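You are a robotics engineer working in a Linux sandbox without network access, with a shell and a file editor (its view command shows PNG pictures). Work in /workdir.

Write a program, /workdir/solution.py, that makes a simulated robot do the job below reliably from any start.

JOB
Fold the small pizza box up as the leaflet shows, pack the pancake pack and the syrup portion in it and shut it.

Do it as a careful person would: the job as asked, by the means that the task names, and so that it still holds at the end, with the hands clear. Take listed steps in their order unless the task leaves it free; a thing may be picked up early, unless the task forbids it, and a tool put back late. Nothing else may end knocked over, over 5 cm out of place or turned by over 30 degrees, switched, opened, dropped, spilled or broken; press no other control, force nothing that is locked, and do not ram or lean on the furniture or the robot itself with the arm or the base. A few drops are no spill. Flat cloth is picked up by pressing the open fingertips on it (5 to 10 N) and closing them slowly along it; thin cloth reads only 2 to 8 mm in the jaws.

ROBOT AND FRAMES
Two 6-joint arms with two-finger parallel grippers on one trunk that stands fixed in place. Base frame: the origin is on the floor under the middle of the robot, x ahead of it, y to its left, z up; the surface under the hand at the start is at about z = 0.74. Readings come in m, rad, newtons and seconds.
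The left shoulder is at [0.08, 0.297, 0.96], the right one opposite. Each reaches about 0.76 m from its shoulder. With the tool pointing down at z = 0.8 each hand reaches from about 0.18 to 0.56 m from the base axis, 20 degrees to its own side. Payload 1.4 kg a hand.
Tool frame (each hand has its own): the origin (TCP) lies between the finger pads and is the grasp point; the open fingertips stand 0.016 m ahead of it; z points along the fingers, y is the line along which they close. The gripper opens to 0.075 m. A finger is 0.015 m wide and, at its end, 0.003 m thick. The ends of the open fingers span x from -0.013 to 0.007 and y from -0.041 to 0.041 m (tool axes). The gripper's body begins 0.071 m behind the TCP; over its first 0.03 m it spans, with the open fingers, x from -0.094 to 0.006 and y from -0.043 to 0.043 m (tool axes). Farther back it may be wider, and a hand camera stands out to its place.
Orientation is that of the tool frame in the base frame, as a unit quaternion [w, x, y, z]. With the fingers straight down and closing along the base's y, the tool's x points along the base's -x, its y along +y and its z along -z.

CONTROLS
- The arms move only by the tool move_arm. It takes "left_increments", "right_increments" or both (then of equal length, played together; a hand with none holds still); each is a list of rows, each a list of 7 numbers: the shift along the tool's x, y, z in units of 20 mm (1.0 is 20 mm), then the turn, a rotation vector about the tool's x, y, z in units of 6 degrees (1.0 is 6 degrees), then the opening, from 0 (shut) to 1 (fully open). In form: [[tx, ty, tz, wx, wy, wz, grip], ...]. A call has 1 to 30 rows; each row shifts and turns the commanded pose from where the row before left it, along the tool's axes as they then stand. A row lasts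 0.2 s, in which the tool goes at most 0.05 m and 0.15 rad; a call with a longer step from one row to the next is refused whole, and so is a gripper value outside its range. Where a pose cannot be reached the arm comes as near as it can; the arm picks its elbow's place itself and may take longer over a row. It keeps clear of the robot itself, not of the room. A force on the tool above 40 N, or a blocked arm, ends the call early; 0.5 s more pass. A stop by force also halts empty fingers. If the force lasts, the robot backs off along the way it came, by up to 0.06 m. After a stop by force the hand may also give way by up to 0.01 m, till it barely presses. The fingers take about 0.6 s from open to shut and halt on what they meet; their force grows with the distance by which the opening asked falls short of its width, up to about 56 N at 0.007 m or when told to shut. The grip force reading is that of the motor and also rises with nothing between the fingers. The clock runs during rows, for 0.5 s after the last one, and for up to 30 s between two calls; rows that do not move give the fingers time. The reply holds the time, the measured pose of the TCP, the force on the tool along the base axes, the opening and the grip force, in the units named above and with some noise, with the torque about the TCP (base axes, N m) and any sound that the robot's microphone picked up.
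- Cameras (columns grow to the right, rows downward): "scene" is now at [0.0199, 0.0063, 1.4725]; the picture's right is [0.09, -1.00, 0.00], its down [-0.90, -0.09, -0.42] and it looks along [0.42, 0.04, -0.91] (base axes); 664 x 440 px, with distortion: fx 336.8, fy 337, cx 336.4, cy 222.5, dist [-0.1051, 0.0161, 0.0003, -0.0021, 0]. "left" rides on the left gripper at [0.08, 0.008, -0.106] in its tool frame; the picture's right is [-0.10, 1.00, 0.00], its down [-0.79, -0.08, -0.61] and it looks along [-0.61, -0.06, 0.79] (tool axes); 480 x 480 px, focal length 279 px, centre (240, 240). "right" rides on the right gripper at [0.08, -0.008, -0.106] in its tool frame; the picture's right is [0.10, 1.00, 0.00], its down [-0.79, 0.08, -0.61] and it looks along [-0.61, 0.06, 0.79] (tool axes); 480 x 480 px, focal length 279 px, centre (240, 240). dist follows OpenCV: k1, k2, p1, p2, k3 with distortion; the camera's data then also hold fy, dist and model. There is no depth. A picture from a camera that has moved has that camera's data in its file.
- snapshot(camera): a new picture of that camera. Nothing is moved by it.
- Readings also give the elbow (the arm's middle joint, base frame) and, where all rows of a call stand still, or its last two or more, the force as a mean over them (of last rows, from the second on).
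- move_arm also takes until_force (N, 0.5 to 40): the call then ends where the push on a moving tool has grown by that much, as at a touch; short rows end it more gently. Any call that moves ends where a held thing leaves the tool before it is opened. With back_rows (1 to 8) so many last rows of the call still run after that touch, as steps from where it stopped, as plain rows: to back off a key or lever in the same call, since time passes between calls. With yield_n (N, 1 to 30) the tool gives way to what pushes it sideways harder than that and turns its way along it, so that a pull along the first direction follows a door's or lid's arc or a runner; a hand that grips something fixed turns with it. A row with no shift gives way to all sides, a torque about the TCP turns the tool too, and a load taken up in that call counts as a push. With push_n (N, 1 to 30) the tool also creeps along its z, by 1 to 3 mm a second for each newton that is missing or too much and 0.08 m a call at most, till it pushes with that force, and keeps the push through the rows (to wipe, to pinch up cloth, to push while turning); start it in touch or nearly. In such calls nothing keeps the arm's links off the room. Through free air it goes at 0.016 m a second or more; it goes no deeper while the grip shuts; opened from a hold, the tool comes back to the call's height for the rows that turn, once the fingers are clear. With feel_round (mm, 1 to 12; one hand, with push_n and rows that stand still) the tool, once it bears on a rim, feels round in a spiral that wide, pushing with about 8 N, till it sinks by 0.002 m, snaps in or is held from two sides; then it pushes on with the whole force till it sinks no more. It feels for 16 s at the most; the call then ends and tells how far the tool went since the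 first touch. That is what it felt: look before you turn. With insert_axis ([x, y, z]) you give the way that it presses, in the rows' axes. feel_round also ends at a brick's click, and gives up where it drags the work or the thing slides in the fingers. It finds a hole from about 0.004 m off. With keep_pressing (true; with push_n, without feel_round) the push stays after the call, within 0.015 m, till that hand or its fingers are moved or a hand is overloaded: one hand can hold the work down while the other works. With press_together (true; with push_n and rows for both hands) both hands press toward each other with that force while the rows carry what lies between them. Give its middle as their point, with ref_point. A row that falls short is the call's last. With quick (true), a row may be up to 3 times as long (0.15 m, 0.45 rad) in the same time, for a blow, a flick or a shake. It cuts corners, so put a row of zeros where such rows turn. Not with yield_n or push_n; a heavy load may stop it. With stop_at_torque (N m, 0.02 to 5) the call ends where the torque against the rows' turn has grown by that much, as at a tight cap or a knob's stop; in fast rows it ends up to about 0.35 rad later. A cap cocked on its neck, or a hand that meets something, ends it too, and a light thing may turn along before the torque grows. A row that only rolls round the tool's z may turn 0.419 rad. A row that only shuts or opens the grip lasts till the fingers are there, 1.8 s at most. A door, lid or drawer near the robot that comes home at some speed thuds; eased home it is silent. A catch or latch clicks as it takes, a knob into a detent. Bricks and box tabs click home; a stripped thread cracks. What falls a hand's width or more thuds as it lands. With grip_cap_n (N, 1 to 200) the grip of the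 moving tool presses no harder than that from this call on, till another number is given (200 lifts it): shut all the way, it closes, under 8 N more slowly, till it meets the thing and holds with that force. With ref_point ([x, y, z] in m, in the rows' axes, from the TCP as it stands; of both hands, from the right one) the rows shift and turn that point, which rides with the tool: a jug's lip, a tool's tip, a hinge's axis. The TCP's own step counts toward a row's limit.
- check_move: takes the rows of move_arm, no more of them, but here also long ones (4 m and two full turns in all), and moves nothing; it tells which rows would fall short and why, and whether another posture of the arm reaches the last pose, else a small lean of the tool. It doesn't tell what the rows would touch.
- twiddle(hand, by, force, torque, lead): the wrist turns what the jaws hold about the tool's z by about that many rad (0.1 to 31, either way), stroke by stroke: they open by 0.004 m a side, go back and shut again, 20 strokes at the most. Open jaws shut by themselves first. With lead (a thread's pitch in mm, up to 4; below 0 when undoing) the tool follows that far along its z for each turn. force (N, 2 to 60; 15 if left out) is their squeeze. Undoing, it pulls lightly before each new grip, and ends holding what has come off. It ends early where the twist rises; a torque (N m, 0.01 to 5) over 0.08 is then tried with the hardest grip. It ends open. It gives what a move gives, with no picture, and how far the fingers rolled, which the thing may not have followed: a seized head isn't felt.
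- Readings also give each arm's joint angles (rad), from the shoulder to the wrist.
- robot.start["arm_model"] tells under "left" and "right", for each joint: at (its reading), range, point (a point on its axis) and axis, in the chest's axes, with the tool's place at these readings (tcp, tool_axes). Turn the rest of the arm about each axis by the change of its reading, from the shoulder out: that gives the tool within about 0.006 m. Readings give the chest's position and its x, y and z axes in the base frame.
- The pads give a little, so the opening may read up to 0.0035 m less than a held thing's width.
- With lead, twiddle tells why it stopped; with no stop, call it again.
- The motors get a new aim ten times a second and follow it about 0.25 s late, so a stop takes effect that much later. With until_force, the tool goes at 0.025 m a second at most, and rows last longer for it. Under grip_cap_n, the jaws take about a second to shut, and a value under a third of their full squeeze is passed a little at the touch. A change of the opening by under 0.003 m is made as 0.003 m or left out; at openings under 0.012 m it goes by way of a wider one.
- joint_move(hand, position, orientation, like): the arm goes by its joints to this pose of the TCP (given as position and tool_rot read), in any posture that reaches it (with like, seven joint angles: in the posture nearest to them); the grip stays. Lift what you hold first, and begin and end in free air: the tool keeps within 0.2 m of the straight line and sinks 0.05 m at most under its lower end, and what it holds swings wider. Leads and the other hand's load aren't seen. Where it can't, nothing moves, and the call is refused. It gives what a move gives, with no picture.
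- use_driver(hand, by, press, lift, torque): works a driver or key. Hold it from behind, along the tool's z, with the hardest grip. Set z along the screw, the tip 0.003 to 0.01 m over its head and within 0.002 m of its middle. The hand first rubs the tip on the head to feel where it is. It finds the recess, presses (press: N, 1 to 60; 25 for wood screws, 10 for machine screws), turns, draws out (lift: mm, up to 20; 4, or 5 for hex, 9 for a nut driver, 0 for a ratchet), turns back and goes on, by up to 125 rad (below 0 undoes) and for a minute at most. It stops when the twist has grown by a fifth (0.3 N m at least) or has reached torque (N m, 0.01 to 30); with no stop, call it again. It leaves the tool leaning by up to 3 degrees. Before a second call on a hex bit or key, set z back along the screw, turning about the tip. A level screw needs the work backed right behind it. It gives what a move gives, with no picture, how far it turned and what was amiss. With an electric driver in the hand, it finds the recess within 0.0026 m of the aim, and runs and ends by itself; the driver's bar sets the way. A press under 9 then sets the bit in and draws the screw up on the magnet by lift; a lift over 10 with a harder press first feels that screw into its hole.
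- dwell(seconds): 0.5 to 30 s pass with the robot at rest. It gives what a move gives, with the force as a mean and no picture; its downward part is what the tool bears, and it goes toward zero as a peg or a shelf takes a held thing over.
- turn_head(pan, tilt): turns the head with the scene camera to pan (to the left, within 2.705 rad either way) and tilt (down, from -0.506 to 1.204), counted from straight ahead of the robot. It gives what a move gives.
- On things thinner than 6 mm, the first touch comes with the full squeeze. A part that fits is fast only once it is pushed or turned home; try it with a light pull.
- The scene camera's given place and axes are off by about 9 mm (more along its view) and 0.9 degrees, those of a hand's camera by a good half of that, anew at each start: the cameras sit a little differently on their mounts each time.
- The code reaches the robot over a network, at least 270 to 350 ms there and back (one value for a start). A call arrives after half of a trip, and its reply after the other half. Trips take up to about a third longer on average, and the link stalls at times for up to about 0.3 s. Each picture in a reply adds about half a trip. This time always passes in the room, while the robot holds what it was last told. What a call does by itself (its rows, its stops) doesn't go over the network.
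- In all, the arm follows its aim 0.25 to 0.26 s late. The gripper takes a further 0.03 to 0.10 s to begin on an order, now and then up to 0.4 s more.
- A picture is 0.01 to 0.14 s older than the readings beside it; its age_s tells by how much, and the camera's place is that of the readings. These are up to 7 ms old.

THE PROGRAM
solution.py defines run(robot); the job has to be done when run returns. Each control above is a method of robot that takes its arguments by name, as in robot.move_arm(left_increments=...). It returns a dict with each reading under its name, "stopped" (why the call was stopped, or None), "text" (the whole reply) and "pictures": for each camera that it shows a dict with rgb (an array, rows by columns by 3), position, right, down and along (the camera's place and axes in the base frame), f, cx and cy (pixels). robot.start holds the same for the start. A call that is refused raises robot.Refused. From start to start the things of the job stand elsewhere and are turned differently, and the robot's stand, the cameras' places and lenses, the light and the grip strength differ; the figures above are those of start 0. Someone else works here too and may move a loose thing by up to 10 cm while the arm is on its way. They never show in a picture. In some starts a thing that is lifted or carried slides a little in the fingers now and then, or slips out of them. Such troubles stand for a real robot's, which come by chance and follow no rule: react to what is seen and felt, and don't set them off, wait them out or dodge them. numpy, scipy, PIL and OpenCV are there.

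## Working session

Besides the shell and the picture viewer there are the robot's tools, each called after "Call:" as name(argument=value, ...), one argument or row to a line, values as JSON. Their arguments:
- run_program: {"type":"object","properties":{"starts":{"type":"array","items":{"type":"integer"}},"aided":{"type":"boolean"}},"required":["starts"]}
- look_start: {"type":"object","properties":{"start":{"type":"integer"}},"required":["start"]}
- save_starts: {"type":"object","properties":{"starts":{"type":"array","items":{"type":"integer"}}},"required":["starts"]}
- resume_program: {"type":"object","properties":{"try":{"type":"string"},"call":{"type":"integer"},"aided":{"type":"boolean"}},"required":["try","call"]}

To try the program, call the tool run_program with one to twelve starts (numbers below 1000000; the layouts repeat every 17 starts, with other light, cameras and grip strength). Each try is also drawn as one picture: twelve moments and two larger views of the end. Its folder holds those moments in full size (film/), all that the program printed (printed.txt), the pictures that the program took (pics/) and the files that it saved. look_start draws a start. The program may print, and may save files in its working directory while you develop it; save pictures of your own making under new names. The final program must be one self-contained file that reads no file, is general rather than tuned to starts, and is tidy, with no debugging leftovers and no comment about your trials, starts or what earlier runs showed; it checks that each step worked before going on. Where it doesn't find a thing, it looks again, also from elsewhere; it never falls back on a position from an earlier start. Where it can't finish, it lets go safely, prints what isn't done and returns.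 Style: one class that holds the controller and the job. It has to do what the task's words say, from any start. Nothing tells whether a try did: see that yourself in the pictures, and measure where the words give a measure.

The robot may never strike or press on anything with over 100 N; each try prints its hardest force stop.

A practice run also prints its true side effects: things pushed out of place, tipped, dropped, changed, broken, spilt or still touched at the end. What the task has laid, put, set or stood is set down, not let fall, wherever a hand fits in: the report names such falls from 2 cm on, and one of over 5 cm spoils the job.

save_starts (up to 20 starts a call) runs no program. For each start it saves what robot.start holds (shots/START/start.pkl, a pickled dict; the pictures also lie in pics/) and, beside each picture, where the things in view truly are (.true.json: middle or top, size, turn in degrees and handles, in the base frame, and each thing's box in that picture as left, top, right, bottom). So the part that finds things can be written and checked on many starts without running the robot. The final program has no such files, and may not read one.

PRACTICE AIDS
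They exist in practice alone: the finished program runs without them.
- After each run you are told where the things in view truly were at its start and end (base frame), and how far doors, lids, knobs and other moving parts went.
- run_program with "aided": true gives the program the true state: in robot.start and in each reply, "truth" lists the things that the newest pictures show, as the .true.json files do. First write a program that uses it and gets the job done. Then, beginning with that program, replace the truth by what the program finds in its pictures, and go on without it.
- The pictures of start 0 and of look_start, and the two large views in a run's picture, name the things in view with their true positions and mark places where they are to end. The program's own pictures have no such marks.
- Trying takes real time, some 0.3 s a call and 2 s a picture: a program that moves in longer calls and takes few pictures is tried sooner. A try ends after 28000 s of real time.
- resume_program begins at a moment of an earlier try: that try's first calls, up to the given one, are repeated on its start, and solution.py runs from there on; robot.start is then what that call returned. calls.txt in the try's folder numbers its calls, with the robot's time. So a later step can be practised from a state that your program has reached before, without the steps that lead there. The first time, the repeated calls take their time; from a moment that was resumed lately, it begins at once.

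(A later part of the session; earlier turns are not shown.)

Call:
run_program(
  starts=[11,2,3,9,1,16],
  aided=true,
)

```text
start 11: the program ran to its end; ended at 945 s after 423 calls; force stops 0; side effects: none; picture: runs/107_start11/film.png
truly, at the start (base frame, m): small pizza box middle [0.362, -0.01, 0.741], turned 14.0 degrees; pancake pack middle [0.491, 0.346, 0.751], turned 150.0 degrees; small pizza box inside top [0.361, -0.008, 0.743], turned 14.0 degrees; syrup portion middle [0.427, -0.378, 0.749], turned 17.0 degrees; small pizza box inner wall middle [0.404, -0.174, 0.741], turned to -0.0 degrees (shut 90.0, open 0.0); small pizza box lid middle [0.307, 0.202, 0.741], turned to 0.0 degrees (shut 90.0, open 0.0); small pizza box wall top middle [0.397, -0.147, 0.741], turned to -0.0 degrees (shut 90.0, open 0.0); small pizza box right lid wing middle [0.4, 0.23, 0.741], turned to 0.0 degrees (shut 90.0, open 0.0); small pizza box left front ear middle [0.286, -0.145, 0.741], turned to -0.0 degrees (shut 90.0, open 0.0); small pizza box front wall middle [0.39, -0.119, 0.741], turned to -0.0 degrees (shut 90.0, open 0.0); small pizza box back wall middle [0.334, 0.099, 0.741], turned to -0.0 degrees (shut 90.0, open 0.0); small pizza box right back ear middle [0.438, 0.125, 0.741], turned to 0.0 degrees (shut 90.0, open 0.0); small pizza box left lid wing middle [0.213, 0.182, 0.741], turned to 0.0 degrees (shut 90.0, open 0.0); small pizza box lid flap middle [0.282, 0.302, 0.741], turned to 0.0 degrees (shut 90.0, open 0.0); small pizza box left back ear middle [0.23, 0.072, 0.741], turned to 0.0 degrees (shut 90.0, open 0.0); small pizza box right front ear middle [0.493, -0.092, 0.741], turned to -0.0 degrees (shut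 90.0, open 0.0)
truly, at the end (base frame, m): small pizza box middle [0.402, 0.036, 0.741], turned 27.0 degrees; syrup portion middle [0.427, -0.378, 0.749], turned 17.0 degrees; small pizza box left front ear middle [0.389, -0.07, 0.773], turned to 79.0 degrees (shut 90.0, open 0.0); small pizza box wall top middle [0.456, -0.069, 0.785], turned to 38.6 degrees (shut 90.0, open 0.0); small pizza box right side middle [0.479, 0.076, 0.767], turned to 77.6 degrees (shut 90.0, open 0.0)
truly, parts that move: small pizza box inner wall turns from 90 (shut) to 0 (open) degrees: -0 at the start, -0 to 123.4 on the way, 66.2 at the end; small pizza box lid turns from 90 (shut) to 0 (open) degrees: 0 at the start, -0.8 to 0.3 on the way, -0.1 at the end; small pizza box wall top turns from 90 (shut) to 0 (open) degrees: -0 at the start, -0.2 to 81.3 on the way, 38.6 at the end; small pizza box right lid wing turns from 90 (shut) to 0 (open) degrees: 0 at the start, 0 to 0.1 on the way, 0.1 at the end; small pizza box left front ear turns from 90 (shut) to 0 (open) degrees: -0 at the start, -3.2 to 135 on the way, 79 at the end; small pizza box front wall turns from 90 (shut) to 0 (open) degrees: -0 at the start, -0.9 to 90.6 on the way, 51.2 at the end; small pizza box back wall turns from 90 (shut) to 0 (open) degrees: -0 at the start, -1.8 to 0.7 on the way, 0.1 at the end; small pizza box right back ear turns from 90 (shut) to 0 (open) degrees: 0 at the start, -3.5 to 112.6 on the way, 60 at the end
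locking the front wall: the card is not in the jaws
locking the front wall: the card is not in the jaws

start 2: the program ran to its end; ended at 1159 s after 514 calls; force stops 0; side effects: none; picture: runs/107_start2/film.png
truly, at the start (base frame, m): small pizza box middle [0.497, 0.111, 0.741], turned -168.0 degrees; pancake pack middle [0.481, 0.466, 0.751], turned -114.0 degrees; small pizza box inside top [0.497, 0.109, 0.743], turned -168.0 degrees; syrup portion middle [0.405, -0.284, 0.749], turned -136.0 degrees; small pizza box right front ear middle [0.369, 0.199, 0.741], turned to -0.0 degrees (shut 90.0, open 0.0); small pizza box wall top middle [0.468, 0.249, 0.741], turned to -0.0 degrees (shut 90.0, open 0.0); small pizza box inner wall middle [0.462, 0.277, 0.741], turned to -0.0 degrees (shut 90.0, open 0.0); small pizza box front wall middle [0.474, 0.221, 0.741], turned to -0.0 degrees (shut 90.0, open 0.0); small pizza box right side middle [0.392, 0.089, 0.741], turned to -0.0 degrees (shut 90.0, open 0.0); small pizza box left front ear middle [0.579, 0.243, 0.741], turned to -0.0 degrees (shut 90.0, open 0.0); small pizza box right back ear middle [0.415, -0.02, 0.741], turned to 0.0 degrees (shut 90.0, open 0.0); small pizza box left side middle [0.602, 0.132, 0.741], turned to -0.0 degrees (shut 90.0, open 0.0); small pizza box back wall middle [0.519, 0.001, 0.741], turned to -0.0 degrees (shut 90.0, open 0.0); small pizza box lid flap middle [0.562, -0.204, 0.741], turned to 0.0 degrees (shut 90.0, open 0.0); small pizza box right lid wing middle [0.447, -0.127, 0.741], turned to 0.0 degrees (shut 90.0, open 0.0); small pizza box left back ear middle [0.624, 0.023, 0.741], turned to 0.0 degrees (shut 90.0, open 0.0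)
truly, at the end (base frame, m): small pizza box wall top middle [0.36, 0.217, 0.793], turned to 84.7 degrees (shut 90.0, open 0.0); small pizza box front wall middle [0.36, 0.22, 0.767], turned to 89.5 degrees (shut 90.0, open 0.0); small pizza box right side middle [0.274, 0.137, 0.767], turned to 88.9 degrees (shut 90.0, open 0.0)
truly, parts that move: small pizza box right front ear turns from 90 (shut) to 0 (open) degrees: -0 at the start, -2.8 to 96.7 on the way, 89.6 at the end; small pizza box wall top turns from 90 (shut) to 0 (open) degrees: -0 at the start, -0.2 to 90.4 on the way, 84.7 at the end; small pizza box inner wall turns from 90 (shut) to 0 (open) degrees: -0 at the start, -0 to 109.3 on the way, 94.5 at the end; small pizza box front wall turns from 90 (shut) to 0 (open) degrees: -0 at the start, -1.6 to 90.5 on the way, 89.5 at the end; small pizza box right side turns from 90 (shut) to 0 (open) degrees: -0 at the start, -0 to 137.3 on the way, 88.9 at the end; small pizza box left front ear turns from 90 (shut) to 0 (open) degrees: -0 at the start, -3.1 to 113.3 on the way, 89.6 at the end; small pizza box right back ear turns from 90 (shut) to 0 (open) degrees: 0 at the start, -2.8 to 138.4 on the way, 81.2 at the end; small pizza box left side turns from 90 (shut) to 0 (open) degrees: -0 at the start, -0 to 137.6 on the way, 88.9 at the end
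steering the wings in: there is no room
steering the wings in: there is no room
steering the wings in: there is no room
steering the wings in: there is no room

start 3: the program ran to its end; ended at 976 s after 423 calls; force stops 0; side effects: none; picture: runs/107_start3/film.png
truly, at the start (base frame, m): small pizza box middle [0.497, 0.045, 0.741], turned -149.0 degrees; pancake pack middle [0.475, 0.456, 0.751], turned 162.0 degrees; small pizza box inside top [0.498, 0.043, 0.743], turned -149.0 degrees; syrup portion middle [0.409, -0.278, 0.749], turned 78.0 degrees; small pizza box right side middle [0.405, -0.011, 0.741], turned to -0.0 degrees (shut 90.0, open 0.0); small pizza box right back ear middle [0.463, -0.106, 0.741], turned to 0.0 degrees (shut 90.0, open 0.0); small pizza box right front ear middle [0.347, 0.085, 0.741], turned to -0.0 degrees (shut 90.0, open 0.0); small pizza box right lid wing middle [0.529, -0.196, 0.741], turned to 0.0 degrees (shut 90.0, open 0.0); small pizza box back wall middle [0.555, -0.052, 0.741], turned to -0.0 degrees (shut 90.0, open 0.0); small pizza box front wall middle [0.439, 0.141, 0.741], turned to -0.0 degrees (shut 90.0, open 0.0); small pizza box wall top middle [0.424, 0.165, 0.741], turned to -0.0 degrees (shut 90.0, open 0.0); small pizza box lid middle [0.61, -0.143, 0.741], turned to 0.0 degrees (shut 90.0, open 0.0); small pizza box inner wall middle [0.409, 0.19, 0.741], turned to -0.0 degrees (shut 90.0, open 0.0); small pizza box left side middle [0.588, 0.1, 0.741], turned to -0.0 degrees (shut 90.0, open 0.0); small pizza box left back ear middle [0.646, 0.004, 0.741], turned to 0.0 degrees (shut 90.0, open 0.0); small pizza box left front ear middle [0.53, 0.196, 0.741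], turned to -0.0 degrees (shut 90.0, open 0.0)
truly, at the end (base frame, m): pancake pack middle [0.475, 0.456, 0.751], turned 162.0 degrees; syrup portion middle [0.411, -0.28, 0.749], turned 78.0 degrees; small pizza box right lid wing middle [0.415, -0.162, 0.755], turned to 0.2 degrees (shut 90.0, open 0.0); small pizza box lid flap middle [0.533, -0.234, 0.767], turned to 4.4 degrees (shut 90.0, open 0.0); small pizza box lid middle [0.508, -0.135, 0.754], turned to 1.0 degrees (shut 90.0, open 0.0)
truly, parts that move: small pizza box right side turns from 90 (shut) to 0 (open) degrees: -0 at the start, -0 to 137.9 on the way, 89.6 at the end; small pizza box right back ear turns from 90 (shut) to 0 (open) degrees: 0 at the start, -3.4 to 144.2 on the way, 84.6 at the end; small pizza box right front ear turns from 90 (shut) to 0 (open) degrees: -0 at the start, -3.4 to 96.1 on the way, 89.6 at the end; small pizza box right lid wing turns from 90 (shut) to 0 (open) degrees: 0 at the start, 0 to 0.2 on the way, 0.2 at the end; small pizza box back wall turns from 90 (shut) to 0 (open) degrees: -0 at the start, -0.9 to 30.7 on the way, 5 at the end; small pizza box front wall turns from 90 (shut) to 0 (open) degrees: -0 at the start, -1.6 to 90.5 on the way, 89.5 at the end; small pizza box wall top turns from 90 (shut) to 0 (open) degrees: -0 at the start, -0.2 to 88.7 on the way, 84.2 at the end; small pizza box lid turns from 90 (shut) to 0 (open) degrees: 0 at the start, -0.6 to 9.2 on the way, 1 at the end
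creasing the lid: there is no room
creasing the lid: there is no room

start 9: the program ran to its end; ended at 1005 s after 496 calls; force stops 0; side effects: none; picture: runs/107_start9/film.png
truly, at the start (base frame, m): small pizza box middle [0.468, 0.086, 0.741], turned 145.0 degrees; pancake pack middle [0.577, 0.355, 0.751], turned 29.0 degrees; small pizza box inside top [0.467, 0.085, 0.743], turned 145.0 degrees; syrup portion middle [0.444, -0.308, 0.749], turned 153.0 degrees; small pizza box lid middle [0.343, -0.093, 0.741], turned to -0.0 degrees (shut 90.0, open 0.0); small pizza box right lid wing middle [0.261, -0.041, 0.741], turned to 0.0 degrees (shut 90.0, open 0.0); small pizza box lid flap middle [0.284, -0.177, 0.741], turned to 0.0 degrees (shut 90.0, open 0.0); small pizza box left lid wing middle [0.42, -0.152, 0.741], turned to 0.0 degrees (shut 90.0, open 0.0); small pizza box back wall middle [0.404, -0.006, 0.741], turned to -0.0 degrees (shut 90.0, open 0.0); small pizza box right back ear middle [0.317, 0.056, 0.741], turned to 0.0 degrees (shut 90.0, open 0.0); small pizza box left back ear middle [0.492, -0.067, 0.741], turned to 0.0 degrees (shut 90.0, open 0.0); small pizza box right side middle [0.381, 0.148, 0.741], turned to -0.0 degrees (shut 90.0, open 0.0); small pizza box left side middle [0.556, 0.025, 0.741], turned to -0.0 degrees (shut 90.0, open 0.0); small pizza box right front ear middle [0.445, 0.24, 0.741], turned to -0.0 degrees (shut 90.0, open 0.0); small pizza box front wall middle [0.533, 0.178, 0.741], turned to -0.0 degrees (shut 90.0, open 0.0); small pizza box left front ear middle [0.621, 0.117, 0.741], turned to -0.0 degrees (shut 90.0, open 0.0)
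truly, at the end (base frame, m): pancake pack middle [0.577, 0.355, 0.751], turned 29.0 degrees; syrup portion middle [0.444, -0.308, 0.749], turned 153.0 degrees; small pizza box lid flap middle [0.389, -0.334, 0.818], turned to 57.2 degrees (shut 90.0, open 0.0); small pizza box right lid wing middle [0.328, -0.229, 0.797], turned to 67.3 degrees (shut 90.0, open 0.0); small pizza box lid middle [0.41, -0.251, 0.778], turned to -5.1 degrees (shut 90.0, open 0.0); small pizza box left lid wing middle [0.494, -0.271, 0.796], turned to 63.8 degrees (shut 90.0, open 0.0); small pizza box back wall middle [0.435, -0.151, 0.75], turned to 19.1 degrees (shut 90.0, open 0.0)
truly, parts that move: small pizza box lid turns from 90 (shut) to 0 (open) degrees: -0 at the start, -18.8 to 27.8 on the way, -5.1 at the end; small pizza box right lid wing turns from 90 (shut) to 0 (open) degrees: 0 at the start, -0.3 to 93.8 on the way, 67.3 at the end; small pizza box lid flap turns from 90 (shut) to 0 (open) degrees: 0 at the start, -18.3 to 75.4 on the way, 57.2 at the end; small pizza box left lid wing turns from 90 (shut) to 0 (open) degrees: 0 at the start, -0.3 to 99.5 on the way, 63.8 at the end; small pizza box back wall turns from 90 (shut) to 0 (open) degrees: -0 at the start, -1 to 90.5 on the way, 19.1 at the end; small pizza box right back ear turns from 90 (shut) to 0 (open) degrees: 0 at the start, -2.9 to 138.6 on the way, 81.4 at the end; small pizza box left back ear turns from 90 (shut) to 0 (open) degrees: 0 at the start, -3.9 to 137.8 on the way, 80.9 at the end; small pizza box right side turns from 90 (shut) to 0 (open) degrees: -0 at the start, -0 to 137.4 on the way, 88.9 at the end
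packing the pancake pack: there is no room
packing the pancake pack: there is no room
packing the pancake pack: there is no room
packing the pancake pack: there is no room

start 1: the program ran to its end; ended at 208 s after 100 calls; force stops 0; side effects: none; picture: runs/107_start1/film.png
truly, at the start (base frame, m): small pizza box middle [0.297, -0.009, 0.741], turned -164.0 degrees; pancake pack middle [0.425, 0.231, 0.751], turned 146.0 degrees; small pizza box inside top [0.297, -0.011, 0.743], turned -164.0 degrees; syrup portion middle [0.314, -0.401, 0.749], turned -133.0 degrees; small pizza box front wall middle [0.265, 0.099, 0.741], turned to -0.0 degrees (shut 90.0, open 0.0); small pizza box left front ear middle [0.368, 0.129, 0.741], turned to -0.0 degrees (shut 90.0, open 0.0); small pizza box wall top middle [0.257, 0.126, 0.741], turned to -0.0 degrees (shut 90.0, open 0.0); small pizza box left side middle [0.4, 0.021, 0.741], turned to -0.0 degrees (shut 90.0, open 0.0); small pizza box inner wall middle [0.249, 0.154, 0.741], turned to 0.0 degrees (shut 90.0, open 0.0); small pizza box back wall middle [0.328, -0.117, 0.741], turned to -0.0 degrees (shut 90.0, open 0.0); small pizza box right back ear middle [0.225, -0.146, 0.741], turned to 0.0 degrees (shut 90.0, open 0.0); small pizza box lid middle [0.358, -0.22, 0.741], turned to 0.0 degrees (shut 90.0, open 0.0); small pizza box right lid wing middle [0.266, -0.25, 0.741], turned to 0.0 degrees (shut 90.0, open 0.0); small pizza box right side middle [0.194, -0.039, 0.741], turned to 0.0 degrees (shut 90.0, open 0.0); small pizza box left back ear middle [0.431, -0.087, 0.741], turned to 0.0 degrees (shut 90.0, open 0.0); small pizza box left lid wing middle [0.452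, -0.196, 0.741], turned to 0.0 degrees (shut 90.0, open 0.0)
truly, at the end (base frame, m): pancake pack middle [0.425, 0.231, 0.751], turned 146.0 degrees; syrup portion middle [0.314, -0.401, 0.749], turned -133.0 degrees; small pizza box right lid wing middle [0.286, -0.263, 0.742], turned to 0.0 degrees (shut 90.0, open 0.0); small pizza box lid flap middle [0.407, -0.331, 0.741], turned to -0.0 degrees (shut 90.0, open 0.0); small pizza box lid middle [0.378, -0.233, 0.742], turned to -0.0 degrees (shut 90.0, open 0.0); small pizza box left lid wing middle [0.472, -0.209, 0.742], turned to 0.0 degrees (shut 90.0, open 0.0)
truly, parts that move: small pizza box front wall turns from 90 (shut) to 0 (open) degrees: -0 at the start, -0 to 0.1 on the way, 0.1 at the end; small pizza box left front ear turns from 90 (shut) to 0 (open) degrees: -0 at the start, -0 to 0.1 on the way, 0.1 at the end; small pizza box wall top turns from 90 (shut) to 0 (open) degrees: -0 at the start, -0 to -0 on the way, -0 at the end; small pizza box left side turns from 90 (shut) to 0 (open) degrees: -0 at the start, -0 to 0.1 on the way, 0.1 at the end; small pizza box inner wall turns from 90 (shut) to 0 (open) degrees: 0 at the start, 0 to 0 on the way, -0 at the end; small pizza box back wall turns from 90 (shut) to 0 (open) degrees: -0 at the start, -0 to 0.2 on the way, 0 at the end; small pizza box right back ear turns from 90 (shut) to 0 (open) degrees: 0 at the start, 0 to 0.1 on the way, 0.1 at the end; small pizza box lid turns from 90 (shut) to 0 (open) degrees: 0 at the start, -0.1 to 0 on the way, -0 at the end
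folding the first side up: there is no room
folding the first side up: there is no room
folding the first side up: there is no room
folding the first side up: there is no room

start 16: the program ran to its end; ended at 783 s after 372 calls; force stops 0; side effects: none; picture: runs/107_start16/film.png
truly, at the start (base frame, m): small pizza box middle [0.512, 0.012, 0.741], turned 151.0 degrees; pancake pack middle [0.557, 0.365, 0.751], turned 176.0 degrees; small pizza box inside top [0.511, 0.01, 0.743], turned 151.0 degrees; syrup portion middle [0.565, -0.329, 0.749], turned -49.0 degrees; small pizza box right lid wing middle [0.32, -0.137, 0.741], turned to 0.0 degrees (shut 90.0, open 0.0); small pizza box right back ear middle [0.364, -0.035, 0.741], turned to 0.0 degrees (shut 90.0, open 0.0); small pizza box lid middle [0.406, -0.181, 0.741], turned to 0.0 degrees (shut 90.0, open 0.0); small pizza box back wall middle [0.458, -0.087, 0.741], turned to -0.0 degrees (shut 90.0, open 0.0); small pizza box lid flap middle [0.357, -0.27, 0.741], turned to 0.0 degrees (shut 90.0, open 0.0); small pizza box left lid wing middle [0.49, -0.23, 0.741], turned to 0.0 degrees (shut 90.0, open 0.0); small pizza box right side middle [0.418, 0.063, 0.741], turned to -0.0 degrees (shut 90.0, open 0.0); small pizza box left back ear middle [0.552, -0.138, 0.741], turned to 0.0 degrees (shut 90.0, open 0.0); small pizza box left side middle [0.606, -0.04, 0.741], turned to -0.0 degrees (shut 90.0, open 0.0); small pizza box right front ear middle [0.472, 0.162, 0.741], turned to -0.0 degrees (shut 90.0, open 0.0); small pizza box front wall middle [0.566, 0.11, 0.741], turned to -0.0 degrees (shut 90.0, open 0.0); small pizza box wall top middle [0.58,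 0.135, 0.741], turned to -0.0 degrees (shut 90.0, open 0.0)
truly, at the end (base frame, m): small pizza box middle [0.416, -0.086, 0.741], turned 171.0 degrees; pancake pack middle [0.557, 0.365, 0.751], turned 176.0 degrees; syrup portion middle [0.566, -0.329, 0.749], turned -49.0 degrees; small pizza box lid flap middle [0.367, -0.404, 0.742], turned to 0.0 degrees (shut 90.0, open 0.0); small pizza box right lid wing middle [0.286, -0.292, 0.742], turned to 0.9 degrees (shut 90.0, open 0.0); small pizza box lid middle [0.382, -0.303, 0.741], turned to -0.0 degrees (shut 90.0, open 0.0); small pizza box left lid wing middle [0.477, -0.321, 0.742], turned to 0.4 degrees (shut 90.0, open 0.0); small pizza box back wall middle [0.398, -0.197, 0.741], turned to 0.0 degrees (shut 90.0, open 0.0); small pizza box left back ear middle [0.474, -0.191, 0.777], turned to 67.4 degrees (shut 90.0, open 0.0); small pizza box left side middle [0.51, -0.101, 0.763], turned to 56.1 degrees (shut 90.0, open 0.0)
truly, parts that move: small pizza box right lid wing turns from 90 (shut) to 0 (open) degrees: 0 at the start, 0 to 1.2 on the way, 0.9 at the end; small pizza box right back ear turns from 90 (shut) to 0 (open) degrees: 0 at the start, -3.5 to 81.4 on the way, 67.6 at the end; small pizza box lid turns from 90 (shut) to 0 (open) degrees: 0 at the start, -0.3 to 1.7 on the way, -0 at the end; small pizza box back wall turns from 90 (shut) to 0 (open) degrees: -0 at the start, -1.2 to 2.7 on the way, 0 at the end; small pizza box lid flap turns from 90 (shut) to 0 (open) degrees: 0 at the start, 0 to 0 on the way, 0 at the end; small pizza box left lid wing turns from 90 (shut) to 0 (open) degrees: 0 at the start, 0 to 0.5 on the way, 0.4 at the end; small pizza box right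 side turns from 90 (shut) to 0 (open) degrees: -0 at the start, -0 to 137.8 on the way, 66.6 at the end; small pizza box left back ear turns from 90 (shut) to 0 (open) degrees: 0 at the start, -3.5 to 113.3 on the way, 67.4 at the end
folding the first side up: a hand was stopped
locking the front wall: a hand was stopped
locking the front wall: the card is not in the jaws
locking the front wall: there is no room
locking the front wall: there is no room
```

```bash
cd /workdir; for d in runs/107*; do echo "--- $d"; grep -E "==|MISHAP|UNFIN|Error|END|stopped|File" $d/out.txt | sed -E 's/  # == //' | cut -c1-100 | tr '\n' ';' ; echo; grep "see\[" $d/out.txt | tail -1; done
```

```text
--- runs/107_start1
folding the first side up 45;  # MISHAP there is no room;  # MISHAP there is no room;  # MISHAP there is no room;  # MISHAP there is no room;UNFINISHED folding the first side up;END robot 194 s, real 136 s, cpu 30 s, calls 95;
   see[66] box[317 -22] y-164 RS22
--- runs/107_start11
folding the first side up 43;folding the second side up 80;folding the front ears in 108;folding the back ears in 147;raising the front wall 196;locking the front wall 224;  # MISHAP the card is not in the jaws;  # MISHAP the card is not in the jaws;UNFINISHED locking the front wall;END robot 926 s, real 775 s, cpu 70 s, calls 418;
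   see[418] box[402 36] y27 LS78 RS77 LF78 RF79 LB60 RB67 FW51 WT39 IW66
--- runs/107_start16
folding the first side up 43;fold[56] r[80 83 12] e[23 21 -11] F[0 -1 0] r[5 20 0] | box[541 -13] y155 RS11  stopped in row 9 (ri;  # MISHAP a hand was stopped;folding the second side up 94;folding the front ears in 124;folding the back ears in 171;raising the front wall 220;locking the front wall 248;over[270] l[53 -57 53] e[-8 -4 18] F[0 1 -1] w52/2 r[11 37 6] | box[446 -40] y150 RS92 LS90 RF90 LF9;  # MISHAP a hand was stopped;  # MISHAP the card is not in the jaws;  # MISHAP there is no room;  # MISHAP there is no room;UNFINISHED locking the front wall;END robot 769 s, real 591 s, cpu 90 s, calls 367;
   see[360] box[416 -86] y171 RS67 LS56 RF69 LF68 RB68 LB67 FW50 WT15 IW28
--- runs/107_start2
folding the first side up 41;folding the second side up 84;folding the front ears in 114;folding the back ears in 163;raising the front wall 222;locking the front wall 250;raising the back wall 312;creasing the lid 352;folding the first wing 361;folding the second wing 396;folding the flap 412;packing the pancake pack 428;packing the syrup portion 447;steering the wings in 460;  # MISHAP there is no room;  # MISHAP there is no room;  # MISHAP there is no room;  # MISHAP there is no room;UNFINISHED steering the wings in;END robot 1144 s, real 927 s, cpu 114 s, calls 509;
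   see[460] box[356 133] y177 RS89 LS89 RF90 LF90 RB81 LB80 FW90 WT85 IW94 BW16 LID-4 RW69 LW70 FL58
--- runs/107_start3
folding the first side up 39;folding the second side up 66;folding the front ears in 106;folding the back ears in 155;raising the front wall 217;locking the front wall 269;raising the back wall 341;creasing the lid 381;  # MISHAP there is no room;  # MISHAP there is no room;UNFINISHED creasing the lid;END robot 961 s, real 746 s, cpu 75 s, calls 418;
   see[399] box[454 76] y-166 RS90 LS89 RF90 LF90 RB85 LB83 FW90 WT87 IW94 BW5 FL4
--- runs/107_start9
folding the first side up 43;folding the second side up 63;folding the front ears in 90;folding the back ears in 137;raising the front wall 199;locking the front wall 238;raising the back wall 306;creasing the lid 346;folding the first wing 394;folding the second wing 429;folding the flap 445;packing the pancake pack 461;  # MISHAP there is no room;  # MISHAP there is no room;  # MISHAP there is no room;  # MISHAP there is no room;UNFINISHED packing the pancake pack;END robot 991 s, real 900 s, cpu 99 s, calls 491;
   see[461] box[462 -43] y166 RS89 LS89 RF90 LF90 RB81 LB81 FW90 WT84 IW96 BW19 LID-5 RW67 LW64 FL57
```

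```bash
cd /workdir; echo; cut -c1-150 runs/107_start1/out.txt | head -16; echo; cut -c1-200 runs/107_start16/out.txt | sed -n '2,12p'; echo ...; sed -n '/locking/,$p' runs/107_start16/out.txt | sed -E "s/ (RB|LB)-?[0-9]+//g" | cut -c1-210 | head -12;  echo; sed -n '/locking/,$p' runs/107_start11/out.txt | sed -E "s/ (RB|LB|RF|LF)-?[0-9]+//g" | cut -c1-170 | head -22
```

```text
gauge [11 1 0] chi2 0.9 19
  # == folding the first side up 45
  # place -12 -> 6 cost 7 [ 1 -1  0]
drag[50] r[-1 28 5] e[-1 -2 2] F[-1 0 -10] w60/0 | box[297 -9] y-164   
slide[51] r[-3 26 5] e[-3 -4 2] F[-1 2 -5] w60/0 | box[310 -23] y-164   
  # choose 0
  tight {'l force': 0}
roll[62] l[93 64 18] e[-3 2 -4] F[-4 2 -16] w46/14 | box[310 -24] y-164 RS52  
   see[66] box[317 -22] y-164 RS22
  # choose -17
  # MISHAP there is no room
  tight {'r joints': 4}
  tight {'r joints': 4}
  # choose -17
  # MISHAP there is no room
  tight {'r joints': 4}

  # == folding the first side up 43
roll[49] r[93 62 19] e[-3 0 -3] F[-4 -2 -17] w46/11 | box[511 12] y151 RS51  
   see[53] box[514 11] y151 RS21
take[55] r[99 65 27] e[6 3 -6] F[-1 0 -2] w7/17 | box[526 1] y151 RS38  
fold[56] r[80 83 12] e[23 21 -11] F[0 -1 0] r[5 20 0] | box[541 -13] y155 RS11  stopped in row 9 (right hand): the held thing left the tool; the comma
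  # MISHAP a hand was stopped
  # place -97 -> 20 cost 3 [-2  0 -1]
drag[70] r[104 21 20] e[10 11 -17] F[0 -1 0] r[2 -3 0] | box[566 -28] y157 t3 z0.746 RS17  
   see[74] box[566 -28] y157 t3 z0.746 RS17
  # place -160 -> 20 cost 7 [-3  1 -1]
drag[79] r[104 10 34] e[10 0 -3] F[-2 -2 -4] w3/54 | box[570 -35] y156 t2 z0.745 RS50 LF9 BW3  
...
  # == locking the front wall 248
  # place -6 -> 20 cost 0 [ 0  0 -1]
drag[254] r[94 7 32] e[0 -3 2] F[0 0 -1] w2/54 | box[438 -34] y158 RS66 LS66 RF68 LF68 FW41 IW25  
slide[255] r[93 9 32] e[-1 -1 2] F[1 -1 -4] w2/54 | box[439 -36] y150 RS66 LS66 RF68 LF68 FW41 IW25  
   see[259] box[438 -37] y150 RS66 LS66 RF68 LF68 FW41 IW25
hold[264] r[-84 52 31] e[-2 2 -2] F[1 -1 -9] w2/54 | box[441 -36] y150 RS66 LS90 RF68 LF85 FW37 IW25  
push[269] l[75 -67 57] e[4 0 -8] F[0 2 -2] w75/0 | box[441 -36] y150 RS65 LS90 RF96 LF90 FW90 WT6 IW34  
over[270] l[53 -57 53] e[-8 -4 18] F[0 1 -1] w52/2 r[11 37 6] | box[446 -40] y150 RS92 LS90 RF90 LF90 FW90 WT27 IW44  stopped in row 16 (left hand): the held thing left the tool; the comma
  # MISHAP a hand was stopped
hold[284] r[-98 40 49] e[-16 -10 17] F[2 1 -3] r[-3 3 0] | box[460 -27] y151 RS72 LS67 RF72 LF69 FW49 WT14 IW27  
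push[289] l[84 -55 48] e[13 5 -11] F[1 0 1] w75/0 r[0 -3 -1] | box[426 -58] y166 RS69 LS58 RF78 LF73 FW63 WT15 IW28  
over[290] l[46 -100 18] e[-15 -46 -16] F[-3 1 0] w46/0 r[-8 3 4] | box[418 -72] y171 RS69 LS56 RF71 LF68 FW50 WT15 IW28  

  # == locking the front wall 224
hold[230] l[-82 53 29] e[-1 3 -3] F[1 1 -10] w2/54 | box[416 -25] y16 LS90 RS66 FW38 IW25  
push[235] r[77 -66 62] e[6 1 -3] F[-1 2 -2] w75/1 | box[415 -25] y16 LS90 RS65 FW90 WT5 IW32  
over[236] r[53 -66 33] e[-8 -12 -1] F[-5 -5 -6] w44/0 | box[420 -27] y18 LS90 RS91 FW87 WT74 IW72  
over[237] r[39 -82 31] e[0 2 1] F[0 -1 -1] w40/0 | box[421 -30] y19 LS90 RS89 FW85 WT62 IW73  
take[238] r[43 -87 29] e[4 -5 7] F[-1 1 -11] w8/53 | box[420 -27] y18 LS90 RS88 FW90 WT68 IW112  
   see[242] box[424 -26] y16 LS90 RS88 FW90 WT67 IW113
  # place -114 -> 20 cost 1 [-2  2  0]
slide[244] r[39 -84 29] e[-7 -5 7] F[1 1 -6] w9/23 | box[397 23] y14 LS90 RS88 FW90 WT66 IW114  
seat[253] l[-40 -84 52] e[0 3 -3] F[2 3 -8] | box[396 26] y14 LS90 RS88 FW90 WT66 IW114  
seat[254] l[-40 -83 49] e[0 4 -6] F[-1 0 -17] | box[396 26] y14 LS88 RS88 FW90 WT68 IW112  
ease[255] r[48 -79 29] e[-7 0 7] F[0 0 0] w17/1 | box[396 26] y14 LS89 RS89 FW90 WT79 IW86  
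seat[256] l[-40 -81 47] e[0 6 -8] F[1 2 -21] | box[396 26] y14 LS89 RS89 FW90 WT81 IW84  
seat[260] l[-42 -88 51] e[-2 -1 -4] F[0 0 -6] | box[395 29] y14 LS88 RS88 FW90 WT69 IW109  
seat[261] l[-43 -86 48] e[-3 1 -7] F[0 3 -16] | box[395 29] y14 LS88 RS88 FW90 WT70 IW110  
ease[262] r[48 -77 28] e[-7 2 6] F[0 -1 -2] w17/1 | box[395 29] y14 LS88 RS88 FW90 WT68 IW96  
seat[263] l[-44 -86 44] e[-4 1 -11] F[0 2 -20] | box[394 30] y15 LS88 RS88 FW90 WT68 IW97  
seat[267] l[-42 -86 48] e[-2 1 -7] F[1 2 -6] | box[392 32] y15 t1 z0.743 LS88 RS88 FW90 WT70 IW110  
seat[268] l[-42 -85 45] e[-2 2 -10] F[-1 0 -17] | box[392 32] y15 t1 z0.743 LS88 RS88 FW90 WT70 IW110  
ease[269] r[50 -74 27] e[-5 5 5] F[0 0 -1] w17/1 | box[392 32] y15 LS88 RS88 FW89 WT67 IW98  
seat[270] l[-42 -84 44] e[-2 3 -11] F[-1 -1 -21] | box[392 32] y15 LS88 RS88 FW89 WT67 IW98  
seat[274] l[-43 -85 48] e[-3 2 -7] F[-1 0 -6] | box[391 33] y15 t1 z0.744 LS88 RS88 FW90 WT69 IW111  
```

```bash
cd /workdir; F='s/ (RS|LS|RF|LF|FW|WT|IW)-?[0-9]+//g; s/ +/ /g'; sed -n '/raising the back/,$p' runs/107_start3/out.txt | sed -E "$F" | cut -c1-150 | head -20; echo; sed -n '/raising the back/,$p' runs/107_start9/out.txt | sed -E "$F" | cut -c1-150 | grep -v "tight\|drag\|slide" | head -48; echo; sed -n '/creasing/,$p' runs/107_start2/out.txt | sed -E "$F" | sed -E 's/ (RB|LB)[0-9]+//g' | cut -c1-150 | grep -v "tight\|drag\|slide\|carry\|leave" | head -36
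```

```text
 # == raising the back wall 341
 # place -98 -> 20 cost 2 [ 1 -3 2]
drag[347] r[83 10 33] e[2 0 0] F[1 0 -1] w2/52 | box[440 134] y176 RB65 LB62 
slide[348] r[82 9 32] e[1 -1 0] F[1 2 -4] w2/52 | box[459 61] y-168 RB65 LB62 
 see[352] box[459 61] y-168 RB65 LB62
roll[358] r[3 311 18] e[3 -2 -1] F[-3 -2 -16] w38/16 | box[460 60] y-168 RB65 LB62 FL53 
 see[362] box[459 62] y-168 RB65 LB62 FL22
take[364] r[-2 313 28] e[-2 -2 4] F[1 0 -5] w2/52 | box[457 68] y-167 RB65 LB62 FL55 
tuck[369] l[3 67 2] e[3 -6 -1] F[0 0 -13] w68/0 | box[457 68] y-167 RB144 LB141 FL56 
first[370] r[-1 274 157] e[-1 0 7] F[0 0 0] w2/52 | box[457 68] y-167 RB144 LB141 BW31 LID9 FL10 
take[376] l[1 -83 30] e[1 0 0] F[-1 0 0] w9/27 | box[453 73] y-166 t2 z0.744 RB85 LB83 BW27 LID8 FL12 
second[377] r[-3 229 199] e[-3 -4 7] F[0 0 -2] w2/52 | box[454 78] y-166 RB87 LB83 BW27 LID7 FL4 
 see[381] box[454 78] y-166 RB85 LB83 BW26 LID3 FL5
 # == creasing the lid 381
 # route -11 13
shove[386] r[5 43 117] e[5 -6 0] F[-1 0 -1] | box[454 77] y-166 RB85 LB83 BW14 FL5 
 see[390] box[454 77] y-166 RB85 LB83 BW14 FL5
 # route -19 27
shove[395] r[6 44 117] e[6 -5 -1] F[-2 0 -1] | box[454 76] y-166 RB85 LB83 BW5 FL4 
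 see[399] box[454 76] y-166 RB85 LB83 BW5 FL4

 # == raising the back wall 306
 # place -37 -> 20 cost 2 [ 0 -1 3]
 see[317] box[428 84] y-163 RB65 LB65
roll[323] r[1 310 17] e[1 -2 -2] F[-1 -3 -15] w38/15 | box[428 82] y-163 RB65 LB65 FL53 
 see[327] box[427 87] y-163 RB65 LB65 FL22
take[329] r[-3 313 28] e[-3 -1 4] F[0 -1 -6] w2/51 | box[421 92] y-162 RB65 LB65 FL54 
tuck[334] l[3 69 2] e[3 -4 -1] F[-1 0 -15] w67/0 | box[421 92] y-162 RB139 LB138 FL55 
first[335] r[-3 276 158] e[-3 2 8] F[0 -2 -2] w2/51 | box[421 92] y-161 RB138 LB138 BW34 LID6 FL11 
take[341] l[4 -80 29] e[4 3 -1] F[0 0 0] w9/30 | box[416 99] y-161 t2 z0.744 RB84 LB84 BW27 LID4 FL13 
second[342] r[-2 232 199] e[-2 0 7] F[-2 0 0] w2/51 | box[415 105] y-161 RB86 LB86 BW27 LID3 FL5 
 see[346] box[415 105] y-161 RB82 LB83 BW26 FL5
 # == creasing the lid 346
 # route -12 15
shove[351] r[4 45 119] e[4 -4 1] F[-3 -1 0] | box[416 103] y-161 RB81 LB81 BW15 LID-3 FL5 
 see[355] box[416 103] y-161 RB81 LB81 BW15 LID-3 FL5
 # place 2 -> 7 cost 2 [ 1 0 -1]
 # place 4 -> 11 cost 0 [0 1 0]
 # route -7 15
shove[369] r[1 51 121] e[1 2 3] F[3 -1 -2] | box[436 131] y-169 RB90 LB81 BW90 LID24 FL7 
 see[373] box[436 131] y-169 RB84 LB84 BW90 LID7 FL7
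shove[390] r[1 48 124] e[1 -1 6] F[-3 -2 -2] | box[437 133] y-169 RB90 LB86 BW90 LID28 FL7 
 see[394] box[436 133] y-169 RB85 LB85 BW90 LID9 FL7
 # == folding the first wing 394
 # place -140 -> 20 cost 4 [ 0 -8 4]
 # place -239 -> 20 cost 2 [ 0 0 -5]
take[408] r[104 214 112] e[1 0 -1] F[0 0 -1] w2/50 | box[439 -71] y-176 RB84 LB84 BW34 LID8 FL5 
fold[410] r[68 215 118] e[-13 19 -13] F[3 -4 0] w2/51 r[5 2 -1] | box[447 -70] y-180 t16 z0.766 RB84 LB84 BW35 LID-19 RW65 FL-5 
 see[414] box[449 -72] y-177 t13 z0.76 RB83 LB83 BW29 LID-7 RW54 FL-4
 # place -7 -> 20 cost 1 [-1 0 -1]
take[424] r[94 233 88] e[1 0 -2] F[0 -1 0] w2/51 | box[427 -66] y177 RB82 LB82 BW26 LID-6 RW54 FL-13 
fold[425] r[82 231 93] e[2 1 -2] F[-1 1 0] w2/51 | box[426 -67] y177 RB82 LB82 BW26 LID-6 RW83 FL-18 
 see[429] box[425 -67] y177 RB82 LB82 BW24 LID-6 RW67 FL-4
 # == folding the second wing 429
 # place -105 -> 20 cost 2 [ 1 1 -4]
take[439] r[-102 245 59] e[1 0 -2] F[1 0 0] w2/50 | box[441 -41] y143 RB82 LB82 BW24 LID-6 RW67 FL-4 
fold[441] r[-84 236 84] e[0 0 0] F[-1 0 0] w2/51 | box[442 -40] y143 RB81 LB82 BW24 LID-5 RW67 LW77 FL-4 
 see[445] box[442 -40] y143 RB81 LB81 BW23 LID-5 RW67 LW64 FL-4
 # == folding the flap 445
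 # place -48 -> 20 cost 2 [1 0 3]
take[455] r[0 308 80] e[0 -1 0] F[0 0 0] w2/51 | box[462 -44] y166 RB81 LB81 BW24 LID-5 RW67 LW64 FL-5 
fold[457] r[0 296 77] e[0 0 -1] F[-1 0 0] w2/51 | box[462 -43] y166 RB81 LB81 BW24 LID-5 RW67 LW64 FL69 
 see[461] box[462 -43] y166 RB81 LB81 BW19 LID-5 RW67 LW64 FL57
 # == packing the pancake pack 461
 # choose -66
 # MISHAP there is no room
 # choose -66
 # MISHAP there is no room
 # choose -66

 # == creasing the lid 352
 # route 3 20
shove[357] r[-1 50 123] e[-1 1 5] F[-1 -2 -2] | box[410 107] y-167 BW90 LID28 FL-2 
 see[361] box[410 107] y-167 BW90 LID9 FL-2
 # == folding the first wing 361
 # place -91 -> 20 cost 4 [ 0 -7 4]
 # place -175 -> 20 cost 2 [ 0 0 -5]
take[375] r[104 216 108] e[1 -1 0] F[0 -1 -1] w2/57 | box[412 -71] y-175 BW33 LID8 
fold[377] r[67 219 113] e[-14 19 -14] F[2 -3 -1] w2/57 r[5 2 -2] | box[421 -71] y-178 t14 z0.766 BW31 LID-18 RW68 FL-5 
 see[381] box[423 -72] y-175 t11 z0.756 BW27 LID-5 RW54 FL-4
 # place -6 -> 20 cost 1 [-1 0 -1]
take[391] r[93 233 88] e[1 0 -1] F[0 -1 -1] w2/57 | box[398 -66] y179 BW24 LID-5 RW55 FL-8 
fold[392] r[83 231 92] e[3 0 -1] F[0 -2 -1] w2/57 | box[396 -66] y178 BW22 LID-3 RW84 FL-16 
 see[396] box[396 -66] y178 BW22 LID-4 RW69 FL-4
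 # == folding the second wing 396
 # place -105 -> 20 cost 4 [ 0 8 -2]
take[406] r[-102 246 54] e[1 0 -2] F[-1 0 1] w2/57 | box[392 134] y161 BW21 LID-4 RW69 FL-4 
fold[408] r[-79 237 81] e[2 -2 1] F[0 1 1] w2/58 | box[392 137] y161 BW19 LID-2 RW69 LW83 FL-4 
 see[412] box[392 137] y161 BW19 LID-2 RW69 LW70 FL-4
 # == folding the flap 412
 # place -123 -> 20 cost 1 [0 0 2]
take[422] r[2 310 74] e[2 -1 0] F[1 -1 -1] w2/57 | box[398 133] y176 BW20 LID-2 RW69 LW70 FL-3 
fold[424] r[-1 299 71] e[-1 1 -1] F[2 1 0] w2/57 | box[398 133] y177 BW20 LID-4 RW69 LW70 FL71 
 see[428] box[398 133] y177 BW20 LID-4 RW69 LW70 FL58
 # == packing the pancake pack 428
 # place -90 -> -36 cost 1 [-2 0 0]
take[439] l[-109 -338 5] e[-1 2 -1] F[-1 0 0] w52/5 | box[356 133] y177 BW16 LID-4 RW69 LW70 FL58 
 see[447] box[356 133] y177 BW16 LID-4 RW69 LW70 FL58
 # == packing the syrup portion 447
take[453] r[-81 430 5] e[2 -1 -1] F[0 0 0] w47/6 | box[356 133] y177 BW16 LID-4 RW69 LW70 FL58 
 see[460] box[356 133] y177 BW16 LID-4 RW69 LW70 FL58
 # == steering the wings in 460
hold[466] l[-3 -85 54] e[-3 -1 -2] F[0 0 -15] | box[356 133] y177 BW16 LID-4 RW69 LW70 FL58 
 # choose -58
 # MISHAP there is no room
hold[478] l[-2 -85 54] e[-2 -1 -2] F[-1 0 -14] | box[356 134] y177 BW18 LID-4 RW69 LW70 FL58 
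```

```bash
cd /workdir; for s in 2 3 9; do sed -n '/locking/,/raising the back/p' runs/107_start$s/out.txt | sed -E "s/ (RB|LB|RF|LF)-?[0-9]+//g; s/ +/ /g" | cut -c1-150 | grep -E "^(over|take|seat|ease|press|slide)" | head -14; echo; done
```

```text
over[262] l[51 -65 32] e[-10 -11 -3] F[-4 -5 -4] w43/1 r[-3 2 1] | box[394 68] y157 RS90 LS90 FW87 WT80 IW65 
over[263] l[41 -80 28] e[2 4 -2] F[-3 0 -1] w40/0 | box[396 70] y156 RS88 LS90 FW86 WT74 IW64 
take[264] l[44 -85 26] e[5 -3 4] F[-3 1 -11] w9/57 | box[396 66] y158 RS88 LS90 FW90 WT72 IW108 
slide[270] l[47 -82 25] e[-3 -5 3] F[1 2 -5] w9/23 | box[448 -37] y137 t1 z0.742 RS88 LS88 FW90 WT71 IW109 
slide[274] l[56 -77 25] e[-2 -1 3] F[0 1 -3] w9/23 | box[444 -64] y137 RS88 LS88 FW90 WT71 IW109 
seat[283] r[-38 -86 53] e[2 1 -2] F[-2 -3 -9] | box[445 -65] y137 RS88 LS88 FW90 WT71 IW109 
seat[284] r[-39 -85 51] e[1 2 -4] F[0 -1 -19] | box[445 -65] y137 RS88 LS88 FW90 WT72 IW108 
ease[285] l[54 -81 25] e[-2 -1 3] F[-1 -1 -1] w17/0 | box[445 -65] y137 RS89 LS89 FW90 WT83 IW96 [('heard', 'click, click')] 
seat[286] r[-39 -83 48] e[1 4 -7] F[0 1 -22] | box[445 -65] y137 RS89 LS89 FW90 WT84 IW95 
slide[298] r[85 7 32] e[3 -3 0] F[1 1 -3] w2/57 | box[402 62] y160 RS89 LS89 FW90 WT85 IW94 
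press[308] l[4 -84 47] e[4 -1 -8] F[-1 0 -27] | box[402 61] y161 RS89 LS89 FW90 WT90 IW89 

slide[276] r[99 42 28] e[3 2 -1] F[1 -1 -2] w2/52 | box[448 115] y143 RS62 LS67 FW41 IW21 
over[291] l[54 -68 36] e[-7 -14 2] F[-5 -5 -5] w44/0 r[-3 2 0] | box[454 115] y140 RS90 LS90 FW87 WT81 IW64 
over[292] l[42 -81 32] e[3 3 2] F[-1 -1 -1] w40/1 | box[456 117] y139 RS89 LS90 FW86 WT77 IW59 
take[293] l[44 -85 30] e[5 -3 8] F[-5 3 -8] w12/52 | box[454 115] y140 RS88 LS90 FW90 WT70 IW103 
slide[299] l[44 -84 31] e[-4 -6 9] F[1 2 -5] w9/23 | box[449 -15] y136 t1 z0.742 RS88 LS88 FW90 WT70 IW110 
slide[303] l[54 -79 30] e[-2 -4 8] F[-2 1 -5] w9/22 | box[445 -40] y136 RS88 LS88 FW90 WT70 IW110 
seat[312] r[-39 -85 54] e[1 2 -1] F[1 3 -7] | box[446 -43] y136 RS88 LS88 FW90 WT70 IW110 
seat[313] r[-40 -83 50] e[0 4 -5] F[-1 -1 -17] | box[446 -43] y136 RS88 LS88 FW90 WT72 IW108 
ease[314] l[54 -82 27] e[-2 -3 5] F[0 0 0] w17/0 | box[446 -43] y136 RS89 LS89 FW90 WT84 IW95 [('heard', 'click, click')] 
seat[315] r[-39 -79 46] e[1 8 -9] F[0 2 -22] | box[446 -43] y136 RS89 LS89 FW90 WT88 IW92 
slide[327] r[85 9 32] e[3 -1 0] F[0 -3 -2] w2/52 | box[444 133] y175 RS90 LS89 FW89 WT88 IW91 
press[337] l[5 -87 49] e[5 -4 -6] F[1 -1 -27] | box[444 133] y176 RS90 LS89 FW90 WT89 IW90 

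slide[245] r[99 8 30] e[3 -2 1] F[-1 -2 -3] w2/52 | box[448 64] y148 RS62 LS66 FW42 IW24 
over[260] l[52 -68 32] e[-9 -14 -3] F[-2 -3 -4] w44/0 r[-3 2 0] | box[458 66] y144 RS89 LS90 FW88 WT84 IW62 
over[261] l[44 -78 28] e[5 6 -2] F[0 0 -1] w40/0 | box[460 67] y144 RS89 LS90 FW87 WT81 IW57 
take[262] l[46 -85 26] e[7 -3 4] F[-4 1 -10] w9/51 | box[459 64] y145 RS88 LS91 FW90 WT71 IW109 
slide[268] l[49 -76 27] e[0 0 5] F[-1 2 -4] w9/21 | box[448 -68] y140 t1 z0.743 RS88 LS89 FW90 WT70 IW110 
seat[277] r[-36 -80 51] e[4 7 -4] F[-3 -5 -7] | box[448 -68] y141 RS88 LS89 FW90 WT71 IW110 
seat[278] r[-36 -79 49] e[4 8 -6] F[-2 -1 -18] | box[448 -68] y141 RS88 LS88 FW90 WT73 IW107 
ease[279] l[57 -81 25] e[0 -1 3] F[0 0 0] w17/0 | box[448 -68] y141 RS89 LS89 FW90 WT83 IW96 [('heard', 'click, click')] 
seat[280] r[-36 -77 46] e[4 10 -9] F[-2 -2 -21] r[3 0 0] | box[448 -68] y141 RS89 LS89 FW90 WT86 IW93 
slide[292] r[82 7 36] e[0 -3 3] F[-2 -1 -3] w2/51 | box[430 106] y173 t1 z0.742 RS89 LS89 FW89 WT87 IW92 
press[302] l[9 -85 48] e[9 -2 -7] F[0 0 -27] | box[429 106] y173 RS89 LS89 FW90 WT90 IW89 
```

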